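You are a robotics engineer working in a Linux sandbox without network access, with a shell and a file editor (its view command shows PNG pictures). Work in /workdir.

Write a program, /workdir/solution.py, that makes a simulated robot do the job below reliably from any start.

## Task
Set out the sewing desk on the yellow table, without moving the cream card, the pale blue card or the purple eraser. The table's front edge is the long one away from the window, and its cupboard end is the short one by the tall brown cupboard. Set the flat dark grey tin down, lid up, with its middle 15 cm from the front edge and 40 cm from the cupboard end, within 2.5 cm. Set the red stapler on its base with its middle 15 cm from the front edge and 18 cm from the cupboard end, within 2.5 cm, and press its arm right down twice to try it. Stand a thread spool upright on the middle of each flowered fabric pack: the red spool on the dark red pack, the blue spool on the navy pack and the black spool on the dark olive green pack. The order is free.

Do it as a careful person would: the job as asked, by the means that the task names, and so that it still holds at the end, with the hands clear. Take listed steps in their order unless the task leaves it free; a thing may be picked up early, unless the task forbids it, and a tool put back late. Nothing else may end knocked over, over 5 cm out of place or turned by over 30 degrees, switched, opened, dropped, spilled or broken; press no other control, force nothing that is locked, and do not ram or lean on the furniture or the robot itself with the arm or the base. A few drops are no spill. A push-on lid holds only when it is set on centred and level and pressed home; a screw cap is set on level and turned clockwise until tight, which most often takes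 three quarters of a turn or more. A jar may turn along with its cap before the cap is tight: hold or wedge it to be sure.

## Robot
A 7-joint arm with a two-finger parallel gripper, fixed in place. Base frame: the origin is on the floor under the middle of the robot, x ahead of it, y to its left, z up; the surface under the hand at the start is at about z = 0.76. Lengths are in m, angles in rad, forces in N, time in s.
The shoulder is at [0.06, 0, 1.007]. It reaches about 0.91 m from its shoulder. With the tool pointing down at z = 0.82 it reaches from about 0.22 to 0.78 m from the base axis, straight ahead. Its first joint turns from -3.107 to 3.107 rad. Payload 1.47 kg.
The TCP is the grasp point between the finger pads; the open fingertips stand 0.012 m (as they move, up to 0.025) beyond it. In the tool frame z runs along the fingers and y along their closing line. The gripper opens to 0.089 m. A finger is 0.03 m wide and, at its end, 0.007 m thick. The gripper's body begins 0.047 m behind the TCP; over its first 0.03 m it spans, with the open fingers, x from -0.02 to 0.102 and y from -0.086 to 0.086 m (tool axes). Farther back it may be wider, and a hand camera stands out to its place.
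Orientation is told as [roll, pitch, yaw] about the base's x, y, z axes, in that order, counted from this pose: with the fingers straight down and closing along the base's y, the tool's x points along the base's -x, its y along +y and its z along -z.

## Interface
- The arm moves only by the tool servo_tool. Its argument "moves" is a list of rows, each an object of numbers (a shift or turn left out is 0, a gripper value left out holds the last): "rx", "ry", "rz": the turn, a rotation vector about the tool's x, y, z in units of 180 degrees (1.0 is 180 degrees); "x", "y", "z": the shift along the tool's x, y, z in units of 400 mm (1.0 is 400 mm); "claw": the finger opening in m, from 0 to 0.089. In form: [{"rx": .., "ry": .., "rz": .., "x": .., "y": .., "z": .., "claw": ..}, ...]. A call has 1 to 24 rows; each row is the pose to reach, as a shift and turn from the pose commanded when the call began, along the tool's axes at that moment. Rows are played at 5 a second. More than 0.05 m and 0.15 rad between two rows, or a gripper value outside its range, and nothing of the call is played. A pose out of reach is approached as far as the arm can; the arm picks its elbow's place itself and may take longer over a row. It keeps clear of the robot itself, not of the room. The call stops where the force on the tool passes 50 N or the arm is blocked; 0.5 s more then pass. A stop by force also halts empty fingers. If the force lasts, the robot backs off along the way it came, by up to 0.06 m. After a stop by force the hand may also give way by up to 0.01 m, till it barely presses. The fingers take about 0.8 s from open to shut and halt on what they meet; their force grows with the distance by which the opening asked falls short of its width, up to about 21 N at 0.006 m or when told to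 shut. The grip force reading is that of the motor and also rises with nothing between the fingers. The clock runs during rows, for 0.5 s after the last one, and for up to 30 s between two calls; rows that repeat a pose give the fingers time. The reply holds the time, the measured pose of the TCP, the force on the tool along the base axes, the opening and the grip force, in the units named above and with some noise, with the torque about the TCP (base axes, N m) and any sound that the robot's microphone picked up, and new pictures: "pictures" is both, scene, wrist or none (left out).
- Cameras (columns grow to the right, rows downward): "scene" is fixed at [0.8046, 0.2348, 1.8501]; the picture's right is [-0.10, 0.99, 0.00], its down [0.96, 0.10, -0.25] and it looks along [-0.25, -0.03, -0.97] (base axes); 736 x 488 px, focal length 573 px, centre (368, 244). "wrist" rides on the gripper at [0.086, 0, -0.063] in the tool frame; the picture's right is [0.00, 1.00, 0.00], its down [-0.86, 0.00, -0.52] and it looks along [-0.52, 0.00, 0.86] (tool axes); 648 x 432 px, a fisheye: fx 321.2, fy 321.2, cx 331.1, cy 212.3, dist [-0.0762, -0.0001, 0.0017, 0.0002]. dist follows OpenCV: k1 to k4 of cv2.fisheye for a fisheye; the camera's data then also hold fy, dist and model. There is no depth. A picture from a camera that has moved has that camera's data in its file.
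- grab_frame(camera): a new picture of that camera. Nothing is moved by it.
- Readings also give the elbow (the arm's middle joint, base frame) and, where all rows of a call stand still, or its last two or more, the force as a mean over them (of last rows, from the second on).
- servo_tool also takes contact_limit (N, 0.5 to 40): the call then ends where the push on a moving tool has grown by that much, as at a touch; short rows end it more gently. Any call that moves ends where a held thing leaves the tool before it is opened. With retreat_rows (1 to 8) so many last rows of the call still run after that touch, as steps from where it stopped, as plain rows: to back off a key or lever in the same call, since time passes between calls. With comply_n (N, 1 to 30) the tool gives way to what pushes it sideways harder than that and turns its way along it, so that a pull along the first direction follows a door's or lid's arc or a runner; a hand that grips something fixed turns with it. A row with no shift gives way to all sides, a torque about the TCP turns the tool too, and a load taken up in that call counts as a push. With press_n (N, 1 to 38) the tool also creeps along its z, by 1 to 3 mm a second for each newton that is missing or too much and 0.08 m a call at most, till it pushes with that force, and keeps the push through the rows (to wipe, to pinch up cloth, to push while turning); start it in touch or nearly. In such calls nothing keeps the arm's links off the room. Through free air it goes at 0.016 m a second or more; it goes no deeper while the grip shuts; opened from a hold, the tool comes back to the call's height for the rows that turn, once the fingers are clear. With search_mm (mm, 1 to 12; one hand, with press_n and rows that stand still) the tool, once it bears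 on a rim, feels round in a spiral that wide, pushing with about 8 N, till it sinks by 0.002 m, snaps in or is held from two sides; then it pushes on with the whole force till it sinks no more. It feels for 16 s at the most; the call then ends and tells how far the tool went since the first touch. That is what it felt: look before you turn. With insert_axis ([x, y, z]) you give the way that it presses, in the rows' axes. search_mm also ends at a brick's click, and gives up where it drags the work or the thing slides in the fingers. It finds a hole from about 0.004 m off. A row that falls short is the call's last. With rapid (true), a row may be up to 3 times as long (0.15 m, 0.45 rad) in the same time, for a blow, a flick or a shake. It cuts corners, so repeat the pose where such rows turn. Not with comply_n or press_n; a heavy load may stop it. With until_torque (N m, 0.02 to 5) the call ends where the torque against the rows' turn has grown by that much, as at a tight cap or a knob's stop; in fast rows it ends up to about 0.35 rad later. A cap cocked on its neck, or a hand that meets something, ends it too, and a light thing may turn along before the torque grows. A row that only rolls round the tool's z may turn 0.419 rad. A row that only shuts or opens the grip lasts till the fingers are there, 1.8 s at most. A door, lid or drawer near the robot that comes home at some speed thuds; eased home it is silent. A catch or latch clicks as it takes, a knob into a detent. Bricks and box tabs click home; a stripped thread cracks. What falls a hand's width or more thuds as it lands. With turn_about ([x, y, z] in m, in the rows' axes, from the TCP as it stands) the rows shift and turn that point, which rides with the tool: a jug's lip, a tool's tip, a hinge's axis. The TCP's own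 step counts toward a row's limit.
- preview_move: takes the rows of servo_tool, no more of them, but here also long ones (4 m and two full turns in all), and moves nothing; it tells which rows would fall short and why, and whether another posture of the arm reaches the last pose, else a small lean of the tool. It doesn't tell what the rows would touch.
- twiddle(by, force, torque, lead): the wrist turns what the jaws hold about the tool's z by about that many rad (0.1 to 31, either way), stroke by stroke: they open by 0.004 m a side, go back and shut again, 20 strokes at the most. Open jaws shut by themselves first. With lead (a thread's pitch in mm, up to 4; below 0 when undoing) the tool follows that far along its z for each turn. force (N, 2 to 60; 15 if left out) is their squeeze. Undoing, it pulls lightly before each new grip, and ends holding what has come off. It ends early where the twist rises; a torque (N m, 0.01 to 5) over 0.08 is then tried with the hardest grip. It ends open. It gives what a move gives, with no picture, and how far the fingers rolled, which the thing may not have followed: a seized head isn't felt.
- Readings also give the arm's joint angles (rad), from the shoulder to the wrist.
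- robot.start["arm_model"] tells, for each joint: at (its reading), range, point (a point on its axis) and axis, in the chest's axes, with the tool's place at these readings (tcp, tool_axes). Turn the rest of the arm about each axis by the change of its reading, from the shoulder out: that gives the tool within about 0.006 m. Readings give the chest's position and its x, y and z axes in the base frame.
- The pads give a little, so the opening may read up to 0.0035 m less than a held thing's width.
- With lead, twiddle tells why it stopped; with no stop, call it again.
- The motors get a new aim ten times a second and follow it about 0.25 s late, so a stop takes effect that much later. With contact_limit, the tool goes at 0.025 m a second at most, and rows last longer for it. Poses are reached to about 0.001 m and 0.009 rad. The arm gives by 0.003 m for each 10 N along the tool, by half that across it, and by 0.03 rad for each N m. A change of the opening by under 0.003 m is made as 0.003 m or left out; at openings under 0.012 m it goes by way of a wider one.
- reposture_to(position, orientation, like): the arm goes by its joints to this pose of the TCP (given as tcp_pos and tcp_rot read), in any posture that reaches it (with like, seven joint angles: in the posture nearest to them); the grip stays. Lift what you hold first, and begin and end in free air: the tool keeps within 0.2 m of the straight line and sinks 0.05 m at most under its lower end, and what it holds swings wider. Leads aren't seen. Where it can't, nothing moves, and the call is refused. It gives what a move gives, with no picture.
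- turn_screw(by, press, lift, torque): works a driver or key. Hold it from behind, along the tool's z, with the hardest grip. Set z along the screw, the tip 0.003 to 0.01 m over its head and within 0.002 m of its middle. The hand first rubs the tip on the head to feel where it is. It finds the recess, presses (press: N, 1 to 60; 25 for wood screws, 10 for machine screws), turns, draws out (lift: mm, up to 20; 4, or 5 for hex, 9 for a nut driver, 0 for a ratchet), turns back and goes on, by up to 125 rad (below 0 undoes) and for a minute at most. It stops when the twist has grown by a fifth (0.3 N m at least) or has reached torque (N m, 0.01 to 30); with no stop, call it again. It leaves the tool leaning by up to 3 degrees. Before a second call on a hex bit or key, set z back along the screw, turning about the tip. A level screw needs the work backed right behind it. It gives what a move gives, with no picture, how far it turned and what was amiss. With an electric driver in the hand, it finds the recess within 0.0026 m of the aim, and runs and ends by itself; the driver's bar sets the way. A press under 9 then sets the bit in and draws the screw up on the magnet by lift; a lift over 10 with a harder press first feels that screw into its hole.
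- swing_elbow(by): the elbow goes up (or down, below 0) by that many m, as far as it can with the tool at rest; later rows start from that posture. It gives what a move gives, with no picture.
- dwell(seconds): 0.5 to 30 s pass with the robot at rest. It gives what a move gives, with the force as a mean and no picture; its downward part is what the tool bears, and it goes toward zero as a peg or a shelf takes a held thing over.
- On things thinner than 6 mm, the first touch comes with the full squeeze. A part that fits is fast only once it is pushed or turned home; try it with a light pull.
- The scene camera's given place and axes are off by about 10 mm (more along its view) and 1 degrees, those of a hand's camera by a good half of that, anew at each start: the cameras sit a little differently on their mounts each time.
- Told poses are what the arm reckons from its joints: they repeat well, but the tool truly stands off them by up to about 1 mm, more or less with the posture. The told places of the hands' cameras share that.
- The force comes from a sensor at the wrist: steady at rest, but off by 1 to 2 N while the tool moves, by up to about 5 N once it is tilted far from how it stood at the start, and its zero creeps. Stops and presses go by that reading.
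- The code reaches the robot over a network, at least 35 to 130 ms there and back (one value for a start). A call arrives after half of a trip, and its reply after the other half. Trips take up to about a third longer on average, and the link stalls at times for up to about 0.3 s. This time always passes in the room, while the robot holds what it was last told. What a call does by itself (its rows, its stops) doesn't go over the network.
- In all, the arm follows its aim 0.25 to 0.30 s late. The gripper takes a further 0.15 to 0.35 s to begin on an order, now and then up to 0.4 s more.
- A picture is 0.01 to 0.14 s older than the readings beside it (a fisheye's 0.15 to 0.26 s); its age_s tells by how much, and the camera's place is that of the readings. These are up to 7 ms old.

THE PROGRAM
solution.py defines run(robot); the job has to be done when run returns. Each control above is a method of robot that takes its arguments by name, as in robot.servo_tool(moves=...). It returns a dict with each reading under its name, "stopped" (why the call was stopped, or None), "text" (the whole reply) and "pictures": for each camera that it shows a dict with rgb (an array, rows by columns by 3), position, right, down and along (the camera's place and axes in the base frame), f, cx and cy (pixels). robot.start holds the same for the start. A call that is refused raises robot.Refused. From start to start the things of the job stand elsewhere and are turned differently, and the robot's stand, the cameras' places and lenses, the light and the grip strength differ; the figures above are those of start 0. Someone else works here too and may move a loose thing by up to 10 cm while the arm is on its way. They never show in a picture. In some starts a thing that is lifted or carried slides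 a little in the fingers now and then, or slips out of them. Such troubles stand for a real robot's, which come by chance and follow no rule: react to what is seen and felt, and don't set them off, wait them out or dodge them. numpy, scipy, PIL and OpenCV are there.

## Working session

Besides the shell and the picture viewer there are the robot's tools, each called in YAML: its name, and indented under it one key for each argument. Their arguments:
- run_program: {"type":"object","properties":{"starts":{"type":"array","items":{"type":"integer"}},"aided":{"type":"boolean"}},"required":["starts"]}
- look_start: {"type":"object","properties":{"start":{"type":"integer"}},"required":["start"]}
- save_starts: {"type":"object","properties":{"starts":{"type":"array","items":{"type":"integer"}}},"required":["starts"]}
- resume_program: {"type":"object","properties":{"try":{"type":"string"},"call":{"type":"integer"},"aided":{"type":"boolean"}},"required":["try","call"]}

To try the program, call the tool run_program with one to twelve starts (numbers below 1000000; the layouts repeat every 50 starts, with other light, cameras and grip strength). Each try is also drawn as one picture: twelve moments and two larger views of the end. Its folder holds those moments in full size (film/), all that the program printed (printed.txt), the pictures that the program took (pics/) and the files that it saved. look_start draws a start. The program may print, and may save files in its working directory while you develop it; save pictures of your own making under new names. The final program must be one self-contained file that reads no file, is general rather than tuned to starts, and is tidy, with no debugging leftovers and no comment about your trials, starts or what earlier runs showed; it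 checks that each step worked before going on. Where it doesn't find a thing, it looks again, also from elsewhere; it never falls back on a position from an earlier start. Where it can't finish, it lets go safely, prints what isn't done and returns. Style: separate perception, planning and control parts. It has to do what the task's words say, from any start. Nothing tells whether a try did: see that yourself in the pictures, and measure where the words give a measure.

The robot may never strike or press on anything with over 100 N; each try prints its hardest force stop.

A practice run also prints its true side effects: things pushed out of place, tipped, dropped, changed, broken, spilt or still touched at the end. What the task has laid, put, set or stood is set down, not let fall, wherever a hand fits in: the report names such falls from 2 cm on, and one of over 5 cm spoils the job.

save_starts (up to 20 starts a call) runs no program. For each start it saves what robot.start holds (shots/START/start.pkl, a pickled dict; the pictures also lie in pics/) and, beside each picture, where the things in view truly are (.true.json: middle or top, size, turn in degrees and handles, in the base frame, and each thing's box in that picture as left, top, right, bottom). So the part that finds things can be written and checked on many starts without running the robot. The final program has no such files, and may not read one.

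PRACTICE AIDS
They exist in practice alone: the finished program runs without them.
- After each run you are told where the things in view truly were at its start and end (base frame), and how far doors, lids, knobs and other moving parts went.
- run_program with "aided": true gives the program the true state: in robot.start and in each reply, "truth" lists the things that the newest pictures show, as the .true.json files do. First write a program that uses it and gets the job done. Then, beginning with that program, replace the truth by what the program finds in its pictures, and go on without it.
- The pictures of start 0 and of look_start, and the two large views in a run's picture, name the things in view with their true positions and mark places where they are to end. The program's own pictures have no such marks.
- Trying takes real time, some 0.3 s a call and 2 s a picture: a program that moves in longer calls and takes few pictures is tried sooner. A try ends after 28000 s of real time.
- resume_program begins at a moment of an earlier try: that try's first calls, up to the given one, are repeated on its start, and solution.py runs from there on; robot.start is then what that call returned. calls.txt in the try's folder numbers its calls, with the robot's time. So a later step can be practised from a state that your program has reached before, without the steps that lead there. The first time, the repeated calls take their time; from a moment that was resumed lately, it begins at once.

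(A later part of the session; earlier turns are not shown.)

View /workdir/dev/m0.png

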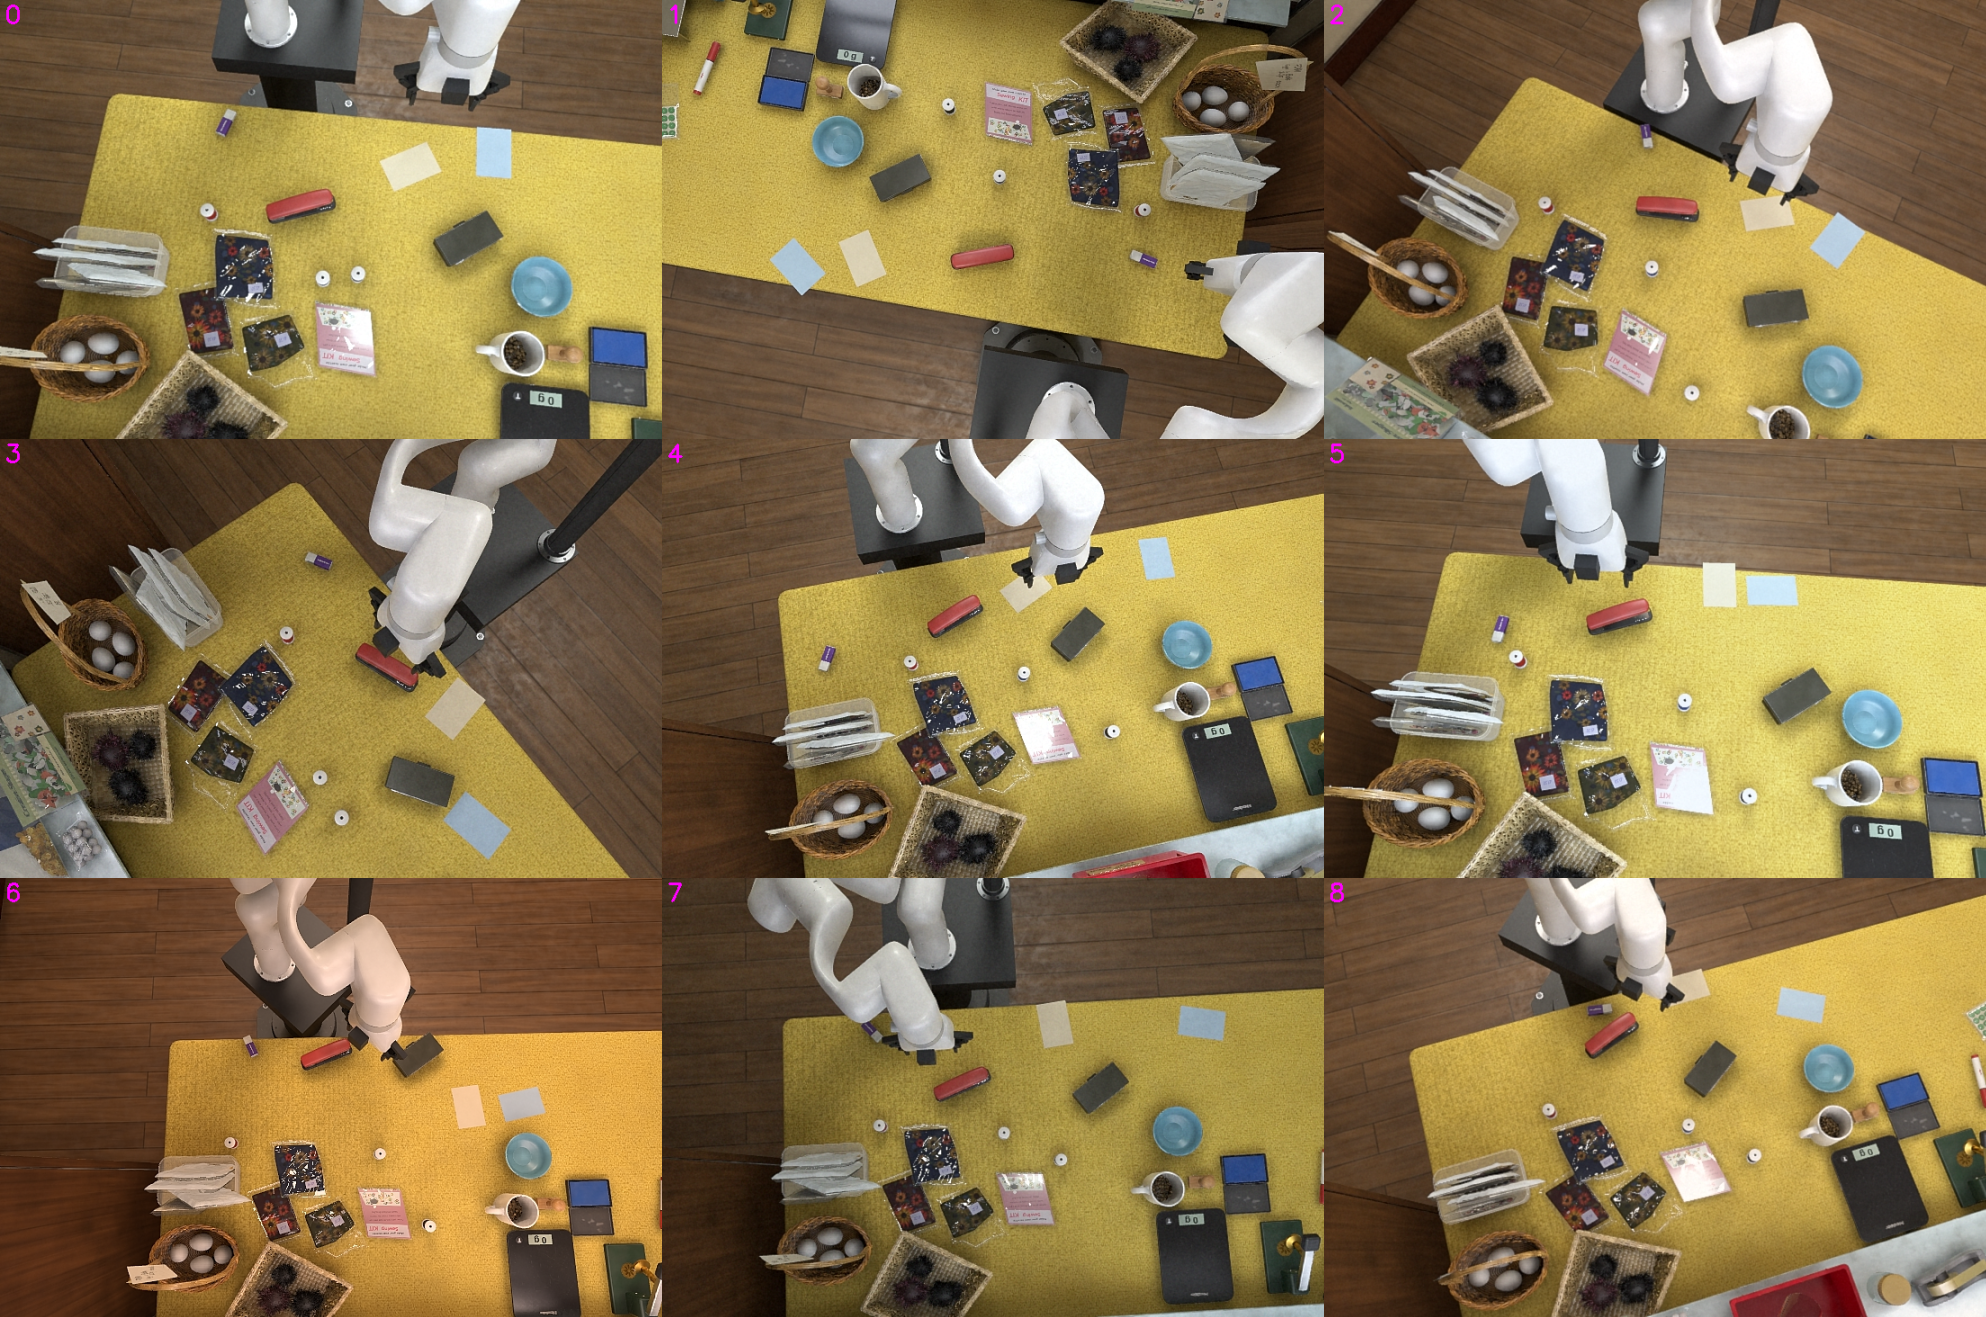

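View /workdir/dev/m1.png

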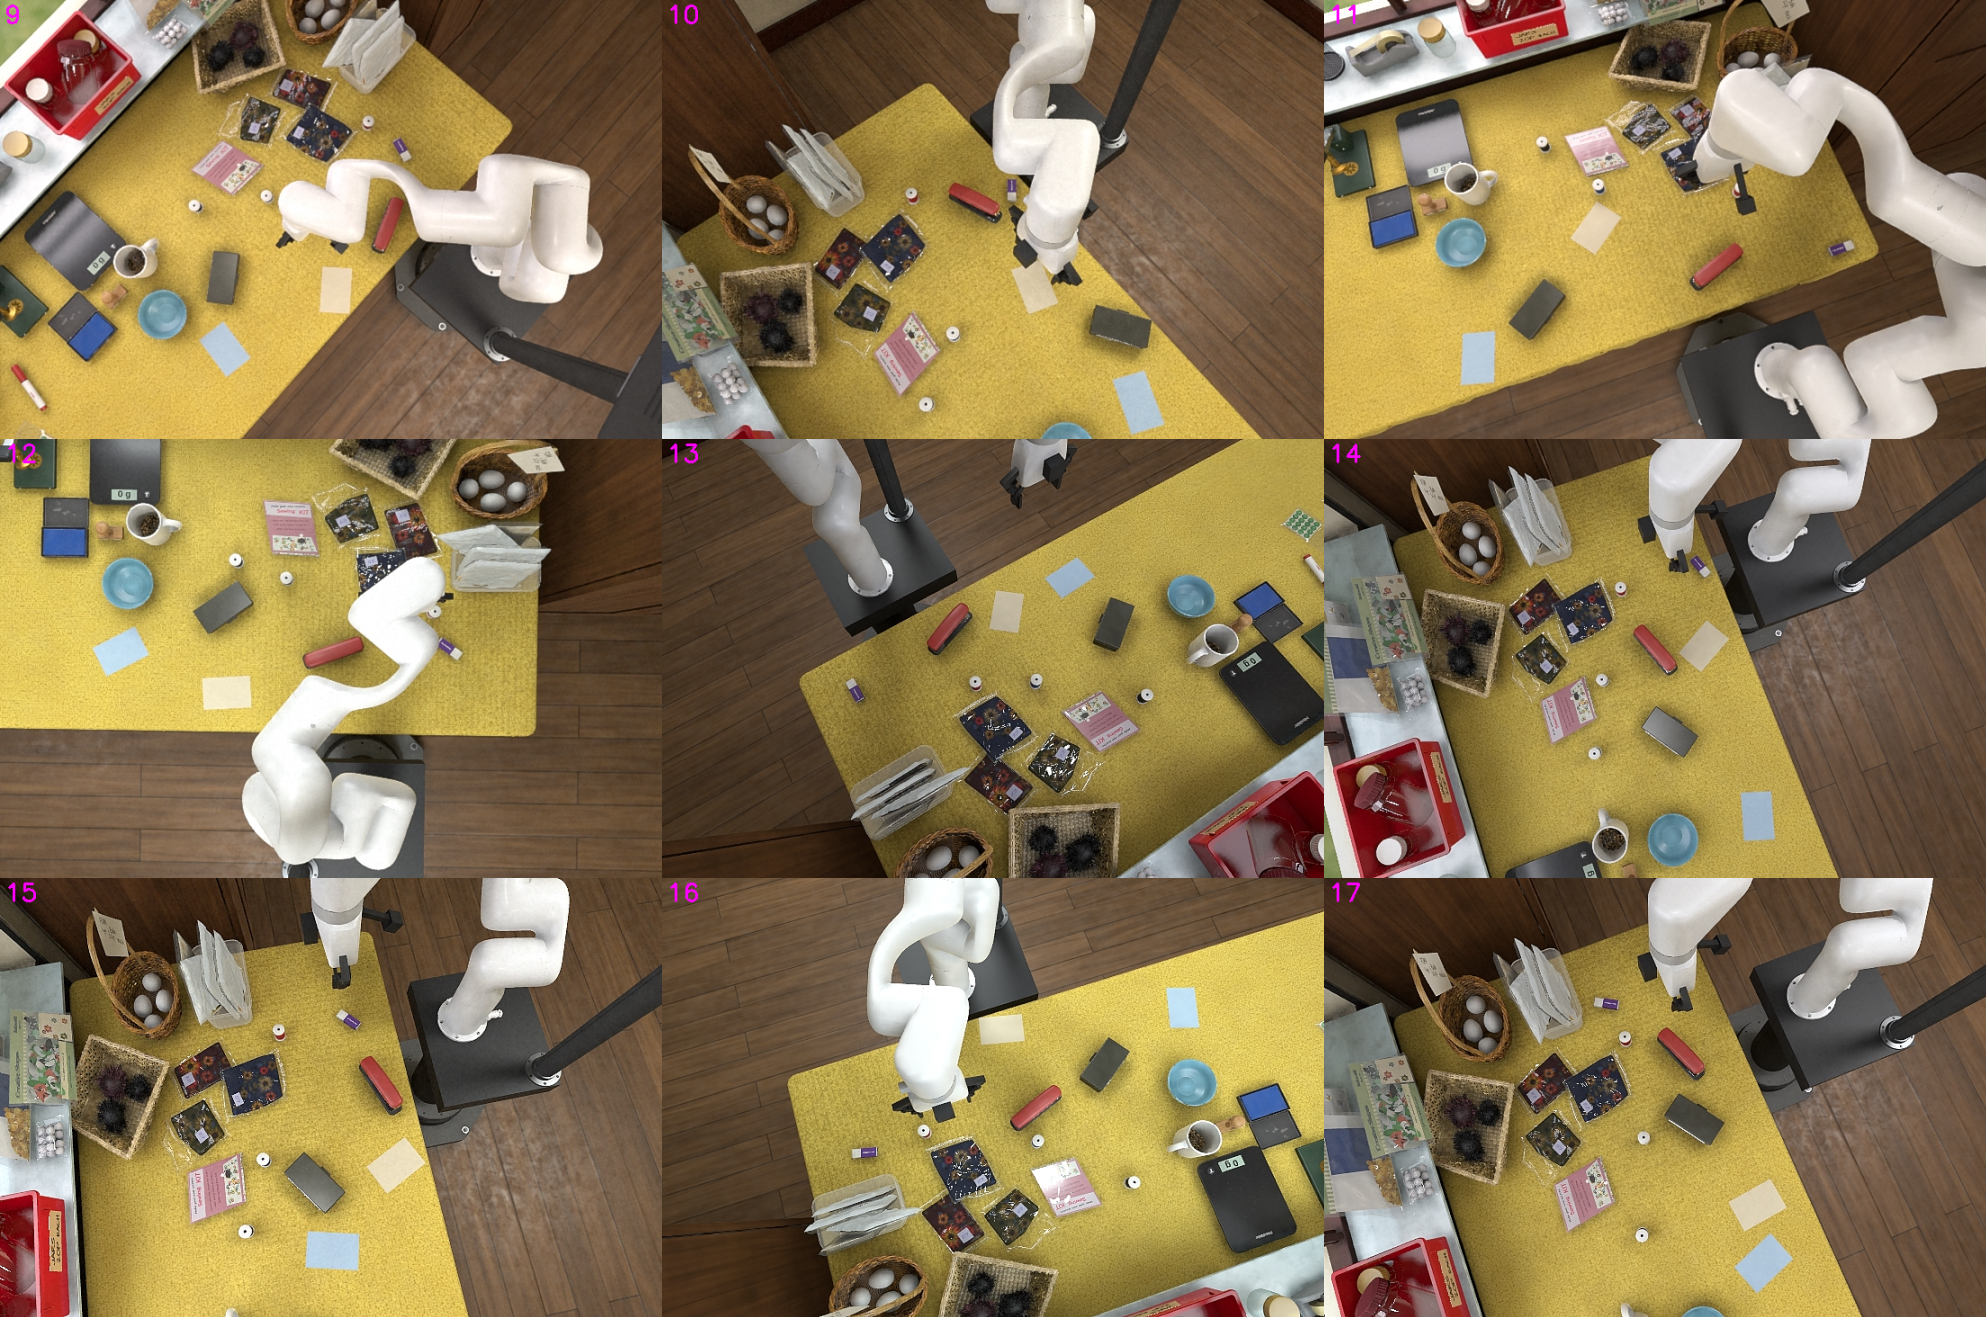

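```bash
cd /workdir; cat > dev/truth.py <<'E'
import json,pickle,numpy as np
def load(s):
    st=pickle.load(open(f'/workdir/shots/{s}/start.pkl','rb'))
    T={}
    for c in ('scene','wrist'):
        for t in json.load(open(f'/workdir/shots/{s}/pics/000_{c}.true.json'))['things']:
            T[(t['name'],tuple(t.get('centre',t.get('top'))))]=t
    return st,list(T.values())
def frame(T):
    t=[t for t in T if t['name']=='yellow table'][0]
    a=np.radians(t['yaw']+90)
    U=np.array([np.cos(a),np.sin(a)]);V=np.array([-np.sin(a),np.cos(a)])
    o=np.array(t['top'][:2])-0.16*U-0.86*V
    return o,U,V,a
E
python3 - <<'E'
import sys;sys.path.insert(0,'dev')
from truth import *
for s in range(50):
    st,T=load(s)
    try:o,U,V,a=frame(T)
    except Exception as e: print(s,'no table');continue
    f=lambda p:((np.array(p[:2])-o)@U,(np.array(p[:2])-o)@V)
    r=f([0,0])
    out=f"{s:2d} rob {r[0]:.2f},{r[1]:.2f},{np.degrees(a):.0f} z{[t for t in T if t['name']=='yellow table'][0]['top'][2]} |"
    for n,k in (('button tin','T'),('stapler','S'),('thread spool','sp'),('eraser','E'),('cream gift card','C'),('blue gift card','B')):
        for t in T:
            if t['name']==n:
                p=f(t['centre']);out+=f" {k} {p[0]*100:.0f},{p[1]*100:.0f}"
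                if k in 'TSE':out+=f",{t['yaw']-np.degrees(a):.0f}"
                if t['tilt']:out+='!'
    out+=' P'+' '.join('%.0f,%.0f'%tuple(1000*np.array(f(t['centre']))) for t in T if 'pack' in t['name'])
    print(out)
E
```

```text
 0 rob -0.29,0.34,0 z0.76 | T 26,82,-55 S 23,47,-70 sp 26,28 sp 37,53 sp 36,60 E 5,28,163 C 10,70 B 5,88 P485,305 373,372 525,457
 1 rob -0.24,0.34,0 z0.76 | T 29,82,-55 S 14,60,-70 sp 31,25 sp 33,59 sp 47,73 E 20,22,77 C 9,88 B 4,102 P485,305 373,372 525,456
 2 rob -0.19,0.34,0 z0.76 | T 27,82,-55 S 17,50,-70 sp 30,25 sp 32,54 sp 51,74 E 2,37,37 C 6,71 B 5,88 P485,305 373,372 525,456
 3 rob -0.29,0.34,0 z0.76 | T 22,73,-55 S 12,50,-70 sp 25,32 sp 37,60 sp 38,69 E 8,21,-61 C 5,66 B 17,87 P485,305 373,372 525,457
 4 rob -0.24,0.34,0 z0.76 | T 26,72,-55 S 16,43,-70 sp 26,31 sp 34,57 sp 51,74 E 20,11,-27 C 11,63 B 10,98 P485,305 373,372 525,456
 5 rob -0.24,0.29,0 z0.76 | T 30,82,-55 S 15,43,-70 sp 27,23 sp 34,59 sp 52,73 E 19,17,-7 C 4,66 B 4,78 P485,305 373,372 525,456
 6 rob -0.29,0.34,45 z0.76 | T 6,70,-55 S 5,45,-70 sp 30,19 sp 33,58 sp 52,70 E 2,23,-156 C 21,84 B 20,99 P485,305 374,372 525,457
 7 rob -0.24,0.39,0 z0.76 | T 23,80,-55 S 19,45,-70 sp 29,25 sp 32,55 sp 40,68 E 4,23,41 C 5,70 B 7,107 P485,305 373,372 525,456
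 8 rob -0.29,0.49,45 z0.76 | T 26,70,-55 S 11,49,-70 sp 25,30 sp 38,61 sp 49,73 E 3,48,82 C 3,71 B 16,98 P485,305 374,372 526,456
 9 rob -0.24,0.29,0 z0.76 | T 30,81,-55 S 7,43,-70 sp 29,26 sp 35,58 sp 47,72 E 18,25,161 C 6,64 B 17,94 P485,305 373,372 525,456
10 rob -0.19,0.29,0 z0.76 | T 7,86,-55 S 14,40,-70 sp 25,29 sp 38,63 sp 51,71 E 4,43,51 C 16,66 B 15,100 P485,305 373,372 525,456
11 rob -0.24,0.34,0 z0.76 | T 13,84,-55 S 10,40,-70 sp 26,28 sp 38,61 sp 54,72 E 4,9,-90 C 29,65 B 7,100 P485,305 373,372 525,457
12 rob -0.24,0.39,0 z0.76 | T 29,75,-55 S 19,49,-70 sp 29,25 sp 36,60 sp 40,72 E 20,21,-125 C 9,74 B 19,100 P485,305 373,372 525,456
13 rob -0.24,0.29,0 z0.76 | T 30,76,-55 S 9,40,-70 sp 25,38 sp 33,51 sp 49,71 E 11,12,-178 C 12,56 B 12,76 P485,305 373,372 525,456
14 rob -0.24,0.34,0 z0.76 | T 26,73,-55 S 23,52,-70 sp 26,34 sp 38,55 sp 45,72 E 4,35,109 C 10,55 B 13,100 P485,305 373,372 525,456
15 rob -0.24,0.29,0 z0.76 | T 27,63,-55 S 7,43,-70 sp 28,25 sp 37,55 sp 43,70 E 11,25,-49 C 7,62 B 26,78 P485,305 373,372 525,457
16 rob -0.19,0.49,0 z0.76 | T 23,79,-55 S 28,59,-70 sp 25,30 sp 36,56 sp 53,74 E 25,15,-104 C 5,57 B 14,105 P485,305 373,372 525,456
17 rob -0.29,0.34,0 z0.76 | T 18,53,-55 S 15,36,-70 sp 26,28 sp 31,52 sp 39,73 E 27,17,-31 C 12,77 B 16,89 P485,305 373,372 525,456
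18 rob -0.24,0.39,0 z0.76 | T 25,59,-55 S 12,45,-70 sp 29,26 sp 36,58 sp 48,74 E 20,15,-71 C 7,71 B 20,83 P485,305 373,372 525,456
19 rob -0.29,0.34,0 z0.76 | T 20,89,-55 S 20,41,-70 sp 28,23 sp 36,58 sp 39,72 E 6,13,114 C 11,65 B 4,83 P485,305 373,372 525,456
20 rob -0.24,0.39,0 z0.76 | T 26,75,-55 S 28,58,-70 sp 30,24 sp 38,56 sp 47,73 E 12,8,-19 C 6,55 B 9,80 P485,305 373,372 525,456
21 rob -0.19,0.59,0 z0.76 | T 10,78,-55 S 12,41,-70 sp 30,20 sp 34,58 sp 60,70 E 16,13,153 C 9,63 B 9,101 P485,305 373,372 525,456
22 rob -0.19,0.29,0 z0.76 | T 27,77,-55 S 14,49,-70 sp 26,33 sp 36,57 sp 55,72 E 19,28,-172 C 4,66 B 7,86 P485,305 373,372 525,456
23 rob -0.24,0.34,0 z0.76 | T 24,68,-55 S 12,40,-70 sp 26,28 sp 36,60 sp 53,71 E 21,28,-102 C 9,85 B 16,99 P485,305 373,372 525,456
24 rob -0.29,0.34,0 z0.76 | T 29,81,-55 S 19,49,-70 sp 30,22 sp 38,59 sp 50,68 E 13,13,147 C 9,78 B 16,97 P485,305 373,372 525,456
25 rob -0.29,0.34,0 z0.76 | T 23,76,-55 S 11,47,-70 sp 26,39 sp 36,54 sp 36,60 E 25,12,-136 C 7,75 B 18,97 P485,305 373,372 525,457
26 rob -0.24,0.29,0 z0.76 | T 27,55,-55 S 14,52,-70 sp 25,32 sp 36,61 sp 37,71 E 14,19,-107 C 6,66 B 18,91 P485,305 373,372 525,456
27 rob -0.29,0.29,0 z0.76 | T 26,72,-55 S 9,43,-70 sp 26,28 sp 38,60 sp 37,70 E 19,22,-163 C 7,67 B 19,97 P485,305 373,372 525,456
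28 rob -0.29,0.29,0 z0.76 | T 16,65,-55 S 19,46,-70 sp 26,26 sp 33,58 sp 41,74 E 3,27,86 C 7,53 B 14,87 P485,305 373,372 525,456
29 rob -0.24,0.39,0 z0.76 | T 15,75,-55 S 8,49,-70 sp 30,25 sp 32,53 sp 44,73 E 5,12,174 C 3,65 B 17,96 P485,305 373,372 525,457
30 rob -0.19,0.59,0 z0.76 | T 24,69,-55 S 10,41,-70 sp 26,28 sp 38,59 sp 59,67 E 2,10,-131 C 6,64 B 16,85 P485,305 373,372 525,456
31 rob -0.24,0.29,0 z0.76 | T 21,69,-55 S 19,40,-70 sp 26,28 sp 32,55 sp 52,71 E 20,27,95 C 9,72 B 18,83 P485,305 373,372 525,456
32 rob -0.24,0.39,0 z0.76 | T 29,76,-55 S 18,51,-70 sp 25,30 sp 34,54 sp 53,69 E 4,43,-122 C 5,61 B 5,100 P485,305 373,372 525,456
33 rob -0.24,0.34,0 z0.76 | T 15,72,-55 S 20,46,-70 sp 26,28 sp 31,57 sp 39,70 E 11,11,-159 C 3,70 B 8,108 P485,305 373,372 525,456
34 rob -0.24,0.29,0 z0.76 | T 29,71,-55 S 16,34,-70 sp 28,26 sp 38,59 sp 41,69 E 13,14,-10 C 5,60 B 16,85 P485,305 373,372 525,456
35 rob -0.24,0.29,0 z0.76 | T 28,79,-55 S 12,57,-70 sp 29,24 sp 33,58 sp 48,73 E 5,16,-147 C 3,61 B 16,96 P485,305 373,372 525,457
36 rob -0.24,0.34,0 z0.76 | T 30,67,-55 S 20,44,-70 sp 25,29 sp 31,53 sp 49,74 E 4,12,-22 C 5,56 B 9,77 P485,305 373,372 525,456
37 rob -0.24,0.34,0 z0.76 | T 28,78,-55 S 11,40,-70 sp 25,37 sp 36,54 sp 37,60 E 27,21,83 C 8,57 B 7,91 P485,305 373,372 525,456
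38 rob -0.24,0.29,-45 z0.76 | T 29,73,-55 S 16,50,-70 sp 25,29 sp 35,57 sp 53,72 E 10,23,-107 C 10,67 B 14,94 P485,305 372,372 525,457
39 rob -0.24,0.29,0 z0.76 | T 26,75,-55 S 20,45,-70 sp 24,30 sp 32,58 sp 28,64 E 11,18,97 C 7,73 B 17,89 P485,305 373,372 525,456
40 rob -0.29,0.29,0 z0.76 | T 26,75,-55 S 6,44,-70 sp 25,35 sp 33,56 sp 31,62 E 27,14,136 C 4,75 B 17,105 P485,305 373,372 525,456
41 rob -0.29,0.39,0 z0.76 | T 26,59,-55 S 19,42,-70 sp 26,28 sp 35,57 sp 50,75 E 13,21,94 C 11,64 B 28,80 P485,305 373,372 525,456
42 rob -0.29,0.34,0 z0.76 | T 31,77,-55 S 6,45,-70 sp 26,28 sp 31,52 sp 47,73 E 19,24,115 C 8,71 B 17,91 P485,305 373,372 525,456
43 rob -0.29,0.39,0 z0.76 | T 28,81,-55 S 18,57,-70 sp 28,25 sp 33,55 sp 37,63 E 5,18,-22 C 4,60 B 20,103 P485,305 373,372 525,456
44 rob -0.19,0.59,0 z0.76 | T 21,70,-55 S 19,37,-70 sp 28,26 sp 37,56 sp 58,74 E 7,23,-25 C 6,81 B 15,95 P485,305 373,372 525,456
45 rob -0.24,0.34,0 z0.76 | T 28,71,-55 S 5,43,-70 sp 26,28 sp 36,54 sp 31,59 E 11,11,97 C 11,60 B 15,96 P485,305 373,372 525,456
46 rob -0.29,0.39,0 z0.76 | T 28,73,-55 S 12,36,-70 sp 25,36 sp 36,54 sp 36,60 E 3,33,17 C 5,66 B 12,89 P485,305 373,372 525,457
47 rob -0.29,0.39,0 z0.76 | T 9,57,-55 S 29,71,-70 sp 30,25 sp 33,55 sp 42,71 E 23,13,-4 C 11,72 B 19,108 P485,305 373,372 525,457
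48 rob -0.24,0.39,0 z0.76 | T 31,82,-55 S 8,73,-70 sp 26,37 sp 36,56 sp 38,63 E 18,20,88 C 8,61 B 7,92 P485,305 373,372 525,456
49 rob -0.24,0.29,0 z0.76 | T 22,67,-55 S 21,46,-70 sp 30,25 sp 34,54 sp 49,72 E 16,27,-74 C 7,67 B 15,94 P485,305 373,372 525,457
```

```bash
cd /workdir; python3 - <<'E'
import sys;sys.path.insert(0,'dev')
from truth import *
seen={}
for s in range(50):
    st,T=load(s)
    o,U,V,a=frame(T)
    f=lambda p:np.round(((np.array(p[:2])-o)@U,(np.array(p[:2])-o)@V),3)
    for t in T:
        if t['name'] not in seen and 'centre' in t:
            seen[t['name']]=1
            print(s,t['name'],f(t['centre']),{k:v for k,v in t.items() if k not in('name','box')})
for s in range(0,50,3):
    st,T=load(s);print(s,st['tcp_pos'],st['tcp_rot'],st['joint angles'],st['pictures']['wrist']['cx'],st['pictures']['wrist']['dist'][0])
E
```

```text
0 button tin [0.259 0.825] {'centre': [0.549, 0.485, 0.771], 'size': [0.128, 0.064, 0.022], 'yaw': -55.0, 'tilt': 0, 'foot_top_z': [0.76, 0.782]}
0 stapler [0.226 0.471] {'centre': [0.516, 0.131, 0.776], 'size': [0.15, 0.038, 0.032], 'yaw': -70.0, 'tilt': 0, 'foot_top_z': [0.76, 0.792]}
0 stapler arm [0.226 0.47 ] {'centre': [0.516, 0.13, 0.801], 'handles': [[0.502, 0.169, 0.816]], 'moves': 'turns', 'axis': [-0.94, -0.34, 0.0], 'pivot': [0.536, 0.076, 0.784], 'now': -0.0, 'shut_open': [0.0, 9.0]}
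0 thread spool [0.26 0.28] {'centre': [0.55, -0.06, 0.781], 'size': [0.028, 0.028, 0.043], 'yaw': -90.0, 'tilt': 0, 'foot_top_z': [0.76, 0.803]}
0 red fabric pack [0.485 0.305] {'centre': [0.775, -0.035, 0.766], 'size': [0.113, 0.161, 0.012], 'yaw': -72.0, 'tilt': 0, 'foot_top_z': [0.76, 0.773]}
0 navy fabric pack [0.373 0.372] {'centre': [0.663, 0.032, 0.773], 'size': [0.148, 0.163, 0.012], 'yaw': -85.0, 'tilt': 6, 'foot_top_z': [0.758, 0.789]}
0 olive fabric pack [0.525 0.457] {'centre': [0.815, 0.117, 0.766], 'size': [0.133, 0.154, 0.012], 'yaw': -68.0, 'tilt': 0, 'foot_top_z': [0.76, 0.773]}
0 cream gift card [0.104 0.698] {'centre': [0.394, 0.358, 0.76], 'size': [0.115, 0.076, 0.001], 'yaw': 120.0, 'tilt': 0, 'foot_top_z': [0.76, 0.761]}
0 blue gift card [0.052 0.879] {'centre': [0.342, 0.539, 0.76], 'size': [0.115, 0.076, 0.001], 'yaw': 1.0, 'tilt': 0, 'foot_top_z': [0.76, 0.761]}
0 eraser [0.046 0.279] {'centre': [0.336, -0.061, 0.766], 'size': [0.062, 0.022, 0.012], 'yaw': 163.0, 'tilt': 0, 'foot_top_z': [0.76, 0.772]}
0 button tin lid [0.259 0.825] {'centre': [0.549, 0.485, 0.788], 'handles': [[0.52, 0.464, 0.785]], 'moves': 'turns', 'axis': [-0.57, 0.82, 0.0], 'pivot': [0.576, 0.504, 0.782], 'now': -0.0, 'shut_open': [0.0, 110.0]}
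1 dream catcher kit [0.369 0.126] {'centre': [0.609, -0.214, 0.86], 'size': [0.162, 0.024, 0.193], 'yaw': -90.0, 'tilt': 8, 'foot_top_z': [0.763, 0.957]}
1 scratch art kit [0.394 0.122] {'centre': [0.634, -0.218, 0.867], 'size': [0.166, 0.024, 0.208], 'yaw': -91.0, 'tilt': 8, 'foot_top_z': [0.762, 0.972]}
1 colouring kit [0.423 0.156] {'centre': [0.663, -0.184, 0.891], 'size': [0.213, 0.024, 0.258], 'yaw': -91.0, 'tilt': 15, 'foot_top_z': [0.742, 1.039]}
2 weighing bowl [0.345 0.97 ] {'centre': [0.535, 0.63, 0.783], 'size': [0.12, 0.117, 0.046], 'yaw': -90.0, 'tilt': 0, 'foot_top_z': [0.76, 0.806]}
4 pink sewing kit [0.487 0.594] {'centre': [0.727, 0.254, 0.764], 'size': [0.143, 0.141, 0.009], 'yaw': -90.0, 'tilt': 0, 'foot_top_z': [0.76, 0.769]}
29 bead mug [0.48 0.9 ] {'centre': [0.72, 0.51, 0.807], 'size': [0.116, 0.078, 0.095], 'yaw': -90.0, 'tilt': 0, 'foot_top_z': [0.76, 0.855], 'handles': [[0.72, 0.456, 0.815]]}
0 [0.3898, 0.3649, 1.0754] [0.0, 0.0, 0.0] [0.813, 0.045, 0.023, 1.677, -0.002, 1.419, -2.306] 331.1 -0.0762
3 [0.4258, 0.1806, 1.0461] [0.0, 0.0, 0.0] [1.337, -0.347, -0.75, 2.059, -0.241, 1.346, -2.47] 331.1 -0.0762
6 [0.1346, 0.4203, 1.0594] [0.0, 0.0, 0.0] [1.382, -0.178, 0.01, 1.967, 0.002, 1.353, -1.749] 331.1 -0.0762
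9 [0.4571, 0.2761, 1.0048] [-0.002, -0.002, 0.0] [0.478, 0.024, 0.133, 1.902, -0.005, 1.215, -2.531] 331.1 -0.0762
12 [0.5327, -0.0368, 1.0442] [0.0, 0.0, 0.002] [-1.901, -0.831, 1.288, 1.78, 0.791, 1.632, 2.466] 331.1 -0.0762
15 [0.3915, -0.0168, 1.1001] [0.0, 0.0, -0.002] [1.407, -0.993, -0.796, 2.054, -0.67, 1.838, -2.449] 331.1 -0.0762
18 [0.3641, 0.1456, 1.1055] [0.0, -0.002, -0.002] [1.201, -0.571, -0.531, 2.079, -0.279, 1.569, -2.398] 331.1 -0.0762
21 [0.3315, -0.4024, 1.0946] [-0.002, 0.0, 0.0] [-0.956, 0.028, -0.021, 1.642, 0.0, 1.47, 2.164] 331.1 -0.0762
24 [0.3946, 0.1573, 1.0029] [0.0, 0.0, 0.0] [1.204, -0.466, -0.651, 2.288, -0.291, 1.248, -2.44] 331.1 -0.0762
27 [0.4388, -0.1918, 1.1024] [-0.002, 0.0, 0.0] [-0.85, -0.188, 0.339, 1.841, 0.061, 1.477, 2.62] 331.1 -0.0762
30 [0.4246, -0.0126, 1.0818] [0.0, 0.0, 0.0] [1.37, -0.852, -0.894, 2.04, -0.632, 1.693, -2.548] 331.1 -0.0762
33 [0.4217, -0.049, 1.1074] [-0.002, -0.004, -0.002] [-1.531, -0.808, 0.869, 1.965, 0.595, 1.733, 2.409] 331.1 -0.0762
36 [0.4185, -0.066, 1.0109] [0.0, 0.0, 0.0] [1.243, -0.965, -0.99, 2.225, -0.757, 1.583, -2.623] 331.1 -0.0762
39 [0.2034, 0.3515, 1.0462] [-0.002, 0.0, 0.0] [1.121, -0.335, 0.054, 2.15, 0.017, 1.328, -1.974] 331.1 -0.0762
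42 [0.3781, 0.3769, 1.0861] [0.0, 0.0, 0.0] [0.862, 0.052, 0.009, 1.637, -0.002, 1.45, -2.271] 331.1 -0.0762
45 [0.3878, 0.2523, 1.0687] [0.0, 0.0, -0.002] [0.719, -0.222, -0.056, 1.983, -0.012, 1.381, -2.473] 331.1 -0.0762
48 [0.3035, 0.4093, 1.0446] [0.0, 0.0, 0.0] [1.031, -0.01, 0.003, 1.831, 0.0, 1.321, -2.107] 331.1 -0.0762
```

look_start:
  start: 26

```text
t: 0.0
tcp_pos: [0.449, -0.112, 1.04]
tcp_rot: [0.0, -0.001, 0.0]
ft_force: [0.0, 0.0, 0.0]
wrist_torque: [0.0, 0.0, 0.0]
gripper_width: 0.0887
finger_force: 0.1
joint angles: [-0.75, -0.278, 0.414, 2.093, 0.115, 1.306, 2.761]
elbow: [0.049, 0.0391, 1.302]
chest position: [0.0, -0.0001, 1.0069]
chest axes: [[1.0, -0.0002, 0.0], [0.0002, 1.0, 0.0], [0.0, 0.0, 1.0]]
pictures: runs/005_start26/pics/000_scene.png, runs/005_start26/pics/000_wrist.png
```

View /workdir/runs/005_start26/pics/000_wrist.png

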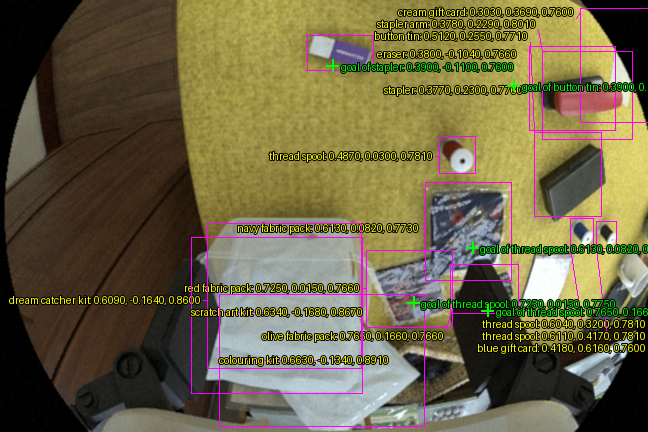

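```bash
cd /workdir; cat > dev/base.py <<'E'
import numpy as np, cv2, pickle
from scipy.spatial.transform import Rotation as Rot

R_DOWN = np.diag([-1.0, 1.0, -1.0])
def wrap(a): return (a + np.pi) % (2*np.pi) - np.pi
def tool_R(heading, tilt=0.0):
    """heading: direction of the camera side; tilt>0: fingers lean towards heading (camera rises)."""
    return Rot.from_euler('z', heading - np.pi).as_matrix() @ Rot.from_euler('y', tilt).as_matrix() @ R_DOWN
def R_of(r): return Rot.from_euler('xyz', r['tcp_rot']).as_matrix() @ R_DOWN
def rpy(R): return Rot.from_matrix(R @ R_DOWN.T).as_euler('xyz')

class Arm:
    def __init__(s, robot):
        s.robot = robot; s.last = robot.start; s.log=[]
    @property
    def p(s): return np.array(s.last['tcp_pos'])
    @property
    def R(s): return R_of(s.last)
    def rows(s, poses, claw=None):
        p0, R0 = s.p, s.R; out = []
        for p, R in poses:
            d = R0.T @ (p - p0) / 0.4; r = Rot.from_matrix(R0.T @ R).as_rotvec()/np.pi
            row = dict(x=d[0], y=d[1], z=d[2], rx=r[0], ry=r[1], rz=r[2])
            if claw is not None: row['claw'] = claw
            out.append({k: float(v) for k, v in row.items()})
        return out
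    def play(s, poses, claw=None, **kw):
        s.last = s.robot.servo_tool(moves=s.rows(poses, claw), **kw)
        return s.last
    def move(s, p, R=None, claw=None, step=0.04, hold=1, **kw):
        p = np.array(p, float); R = s.R if R is None else R
        p0, R0 = s.p, s.R
        rv = Rot.from_matrix(R @ R0.T).as_rotvec()
        n = int(max(1, np.ceil(np.linalg.norm(p-p0)/step), np.ceil(np.linalg.norm(rv)/0.13)))
        poses = [(p0+(p-p0)*k/n, Rot.from_rotvec(rv*k/n).as_matrix() @ R0) for k in range(1, n+1)] + [(p, R)]*hold
        for i in range(0, len(poses), 20):
            r = s.play(poses[i:i+20], claw, **kw)
            if r['stopped']: break
        return r
    def grip(s, w, **kw):
        return s.play([(s.p, s.R)]*3, w, **kw)
    def snap(s, cam='wrist', tag=''):
        r = s.robot.grab_frame(camera=cam)
        s.log.append(dict(tag=tag, cam=cam, pic=r['pictures'][cam], reading={k:v for k,v in s.last.items() if k!='pictures'}, truth=r.get('truth'), keys=list(r.keys())))
        return r
    def say(s, tag):
        r = s.last
        print(tag, 't', r['t'], 'p', r['tcp_pos'], 'rot', r['tcp_rot'], 'F', r['ft_force'], 'T', r['wrist_torque'], 'w', r['gripper_width'], r['finger_force'], 'q', r['joint angles'], 'stop', r['stopped'])
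E
cat > dev/exp1.py <<'E'
def run(robot):
    a = Arm(robot)
    T = {t['name']: t for t in robot.start['truth']}
    print([t['name'] for t in robot.start['truth']])
    tb = T['yellow table']; an = np.radians(tb['yaw']+90)
    U=np.array([np.cos(an),np.sin(an),0]);V=np.array([-np.sin(an),np.cos(an),0])
    o=np.array(tb['top'])-0.16*U-0.86*V
    W = lambda u,v,z: o+u*U+v*V+np.array([0,0,z])
    try:
        a.move(a.p*[1,1,0]+[0,0,1.12]); a.say('up')
        p = W(0.2,0.5,0.36); az=np.arctan2(p[1],p[0])
        a.last = robot.reposture_to(position=list(p), orientation=list(rpy(tool_R(az,0.4))), like=[az,0,0,1.5,0,1.0,0]); a.say('rep'); print(a.last['text'])
        r=a.snap(tag='v0'); print(r['text'][:600]); a.snap('scene','s0')
        for k,(u,v,z,h,t) in enumerate([(0.1,0.2,0.36,0,0.4),(0.35,0.42,0.3,0,0.5),(0.3,0.75,0.3,0.5,0.5),(0.2,0.55,0.3,1.8,0.2),(0.2,0.5,0.3,0.3,0.0),(0.25,0.5,0.3,-1.3,0.0)]):
            a.move(W(u,v,z), tool_R(an+h,t)); a.say(k); a.snap(tag=f'v{k+1}')
        for n in ('button tin','stapler'):
            c=np.array(T[n]['centre']); h=np.radians(T[n]['yaw'])
            a.move(c*[1,1,0]+[0,0,0.98],tool_R(h,0)); a.say(n); a.snap(tag=n+'hi')
            a.move(c*[1,1,0]+[0,0,0.86],tool_R(h,0)); a.say(n); a.snap(tag=n+'lo')
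            a.move(c*[1,1,0]+[0,0,0.86],tool_R(h+np.pi/2,0)); a.say(n); a.snap(tag=n+'side')
            a.move(c*[1,1,0]+[0,0,0.98])
        a.move(W(0.42,0.40,0.2), tool_R(an,0.55)); a.say('packs'); a.snap(tag='packs')
        a.move(W(0.34,0.56,0.12), tool_R(an,0.3)); a.say('sp'); a.snap(tag='spools')
    finally:
        pickle.dump(a.log, open('log.pkl','wb'))
E
cat dev/base.py dev/exp1.py > solution.py
```

```text
(no output)
```

run_program:
  starts: [0]
  aided: true

```text
start 0: the program ran to its end; ended at 47 s after 34 calls; force stops 0; side effects: none; picture: runs/006_start0/film.png
truly, at the start (base frame, m): button tin middle [0.549, 0.485, 0.771], turned -55.0 degrees; yellow table top [0.45, 0.52, 0.76], turned -90.0 degrees; stapler middle [0.516, 0.131, 0.776], turned -70.0 degrees; stapler arm middle [0.516, 0.13, 0.801], turned to -0.0 degrees (shut 0.0, open 9.0); thread spool middle [0.55, -0.06, 0.781], turned -90.0 degrees; red fabric pack middle [0.775, -0.035, 0.766], turned -72.0 degrees; thread spool middle [0.664, 0.195, 0.781], turned -102.0 degrees; navy fabric pack middle [0.663, 0.032, 0.773], turned -85.0 degrees; thread spool middle [0.648, 0.265, 0.781], turned 0.0 degrees; olive fabric pack middle [0.815, 0.117, 0.766], turned -68.0 degrees; cream gift card middle [0.394, 0.358, 0.76], turned 120.0 degrees; blue gift card middle [0.342, 0.539, 0.76], turned 1.0 degrees; eraser middle [0.336, -0.061, 0.766], turned 163.0 degrees; button tin lid middle [0.549, 0.485, 0.788], turned to -0.0 degrees (shut 0.0, open 110.0)
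truly, at the end (base frame, m): button tin middle [0.549, 0.485, 0.771], turned -55.0 degrees; yellow table top [0.45, 0.52, 0.76], turned -90.0 degrees; stapler middle [0.483, 0.171, 0.776], turned -72.0 degrees; stapler arm middle [0.484, 0.17, 0.801], turned to -0.0 degrees (shut 0.0, open 9.0); thread spool middle [0.55, -0.06, 0.781], turned -90.0 degrees; red fabric pack middle [0.775, -0.035, 0.766], turned -72.0 degrees; thread spool middle [0.664, 0.195, 0.781], turned -102.0 degrees; navy fabric pack middle [0.663, 0.032, 0.773], turned -85.0 degrees; thread spool middle [0.648, 0.265, 0.781], turned 0.0 degrees; olive fabric pack middle [0.815, 0.117, 0.766], turned -68.0 degrees; cream gift card middle [0.394, 0.358, 0.76], turned 120.0 degrees; blue gift card middle [0.342, 0.539, 0.76], turned 1.0 degrees; eraser middle [0.336, -0.061, 0.766], turned 163.0 degrees; pink sewing kit middle [0.777, 0.254, 0.764], turned -90.0 degrees; button tin lid middle [0.549, 0.485, 0.788], turned to -0.0 degrees (shut 0.0, open 110.0); small feather pompom middle [0.922, -0.009, 0.782], turned -90.0 degrees
truly, parts that move: stapler arm turns from 0 (shut) to 9 (open) degrees: -0 at the start, -0 to -0 on the way, -0 at the end; button tin lid turns from 0 (shut) to 110 (open) degrees: -0 at the start, -0 to -0 on the way, -0 at the end
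rot [0.0, 0.4, -3.142] F [0.1, -0.1, -0.1] T [0.01, 0.0, 0.06] w 0.0888 0.0 q [0.286, -0.838, -0.511, 2.313, -0.339, 1.199, -0.089] stop None
1 t 9.9 p [0.6398, 0.0811, 1.0591] rot [-0.005, 0.494, -3.142] F [0.6, 0.1, 0.1] T [-0.01, 0.08, 0.04] w 0.0888 0.1 q [0.515, 0.014, -0.36, 1.946, -0.101, 0.695, 0.218] stop None
2 t 12.8 p [0.5897, 0.4095, 1.059] rot [0.007, 0.499, -2.641] F [0.1, -0.1, -0.3] T [0.02, -0.02, 0.05] w 0.0888 0.0 q [0.799, 0.302, -0.138, 1.581, -0.073, 0.771, 0.218] stop None
3 t 15.8 p [0.4907, 0.2099, 1.0591] rot [0.006, 0.206, -1.339] F [-0.1, -0.1, -0.1] T [0.0, -0.03, -0.01] w 0.0888 0.2 q [0.49, -0.037, -0.131, 1.836, 0.206, 1.314, -1.492] stop None
4 t 19.1 p [0.4898, 0.1601, 1.0602] rot [0.002, -0.005, -2.84] F [0.1, 0.2, 0.1] T [-0.03, 0.01, 0.0] w 0.0888 0.0 q [0.419, -0.068, -0.059, 1.848, -0.007, 1.365, 0.061] stop None
5 t 22.6 p [0.5404, 0.1597, 1.0599] rot [0.003, 0.0, 1.841] F [-0.1, -0.1, 0.1] T [0.02, -0.02, 0.0] w 0.0888 0.1 q [0.387, 0.096, -0.07, 1.66, 0.007, 1.389, 1.616] stop None
button tin t 25.6 p [0.5485, 0.4847, 0.9796] rot [-0.005, 0.0, 2.177] F [0.0, -0.5, 0.0] T [0.07, 0.0, 0.0] w 0.0888 0.1 q [0.773, 1.04, 0.042, 0.417, -0.037, 1.679, 1.754] stop None
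button tin t 27.1 p [0.5501, 0.4845, 0.8602] rot [0.004, 0.002, 2.187] F [0.1, -0.1, 0.1] T [0.03, 0.01, -0.01] w 0.0888 0.1 q [0.763, 0.92, 0.033, 0.976, -0.028, 1.251, 1.747] stop None
button tin t 30.5 p [0.5485, 0.4855, 0.8607] rot [0.003, 0.004, -2.533] F [0.0, 0.4, 0.1] T [-0.05, 0.0, 0.0] w 0.0888 0.0 q [0.635, 0.925, 0.283, 0.993, -0.243, 1.25, 0.278] stop None
stapler t 36.1 p [0.5178, 0.1321, 0.9799] rot [0.0, 0.0, 1.92] F [-0.1, 0.1, -0.1] T [-0.01, -0.02, 0.0] w 0.0888 0.1 q [0.429, 0.014, -0.15, 1.986, 0.003, 1.14, 1.501] stop None
stapler t 37.5 p [0.5152, 0.1314, 0.8604] rot [0.002, 0.0, 1.922] F [0.1, 0.0, 0.2] T [0.01, 0.0, 0.0] w 0.0888 0.1 q [0.417, 0.157, -0.14, 2.18, 0.031, 0.808, 1.478] stop None
stapler t 41.0 p [0.516, 0.131, 0.8601] rot [0.002, 0.0, -2.792] F [-0.2, 0.0, 0.1] T [0.01, -0.04, 0.0] w 0.0888 0.1 q [0.286, 0.157, -0.005, 2.178, -0.002, 0.806, -0.068] stop None
packs t 44.6 p [0.7102, 0.0606, 0.9596] rot [-0.003, 0.548, -3.14] F [-0.1, -0.4, 0.1] T [0.06, -0.01, 0.09] w 0.0888 0.1 q [0.201, 0.305, -0.108, 1.897, -0.047, 0.394, 0.143] stop None
sp t 46.5 p [0.6299, 0.2203, 0.8799] rot [0.002, 0.303, 3.14] F [-0.2, 0.0, 0.1] T [0.01, -0.04, 0.03] w 0.0888 0.1 q [0.471, 0.387, -0.084, 1.888, -0.157, 0.592, 0.518] stop None
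```

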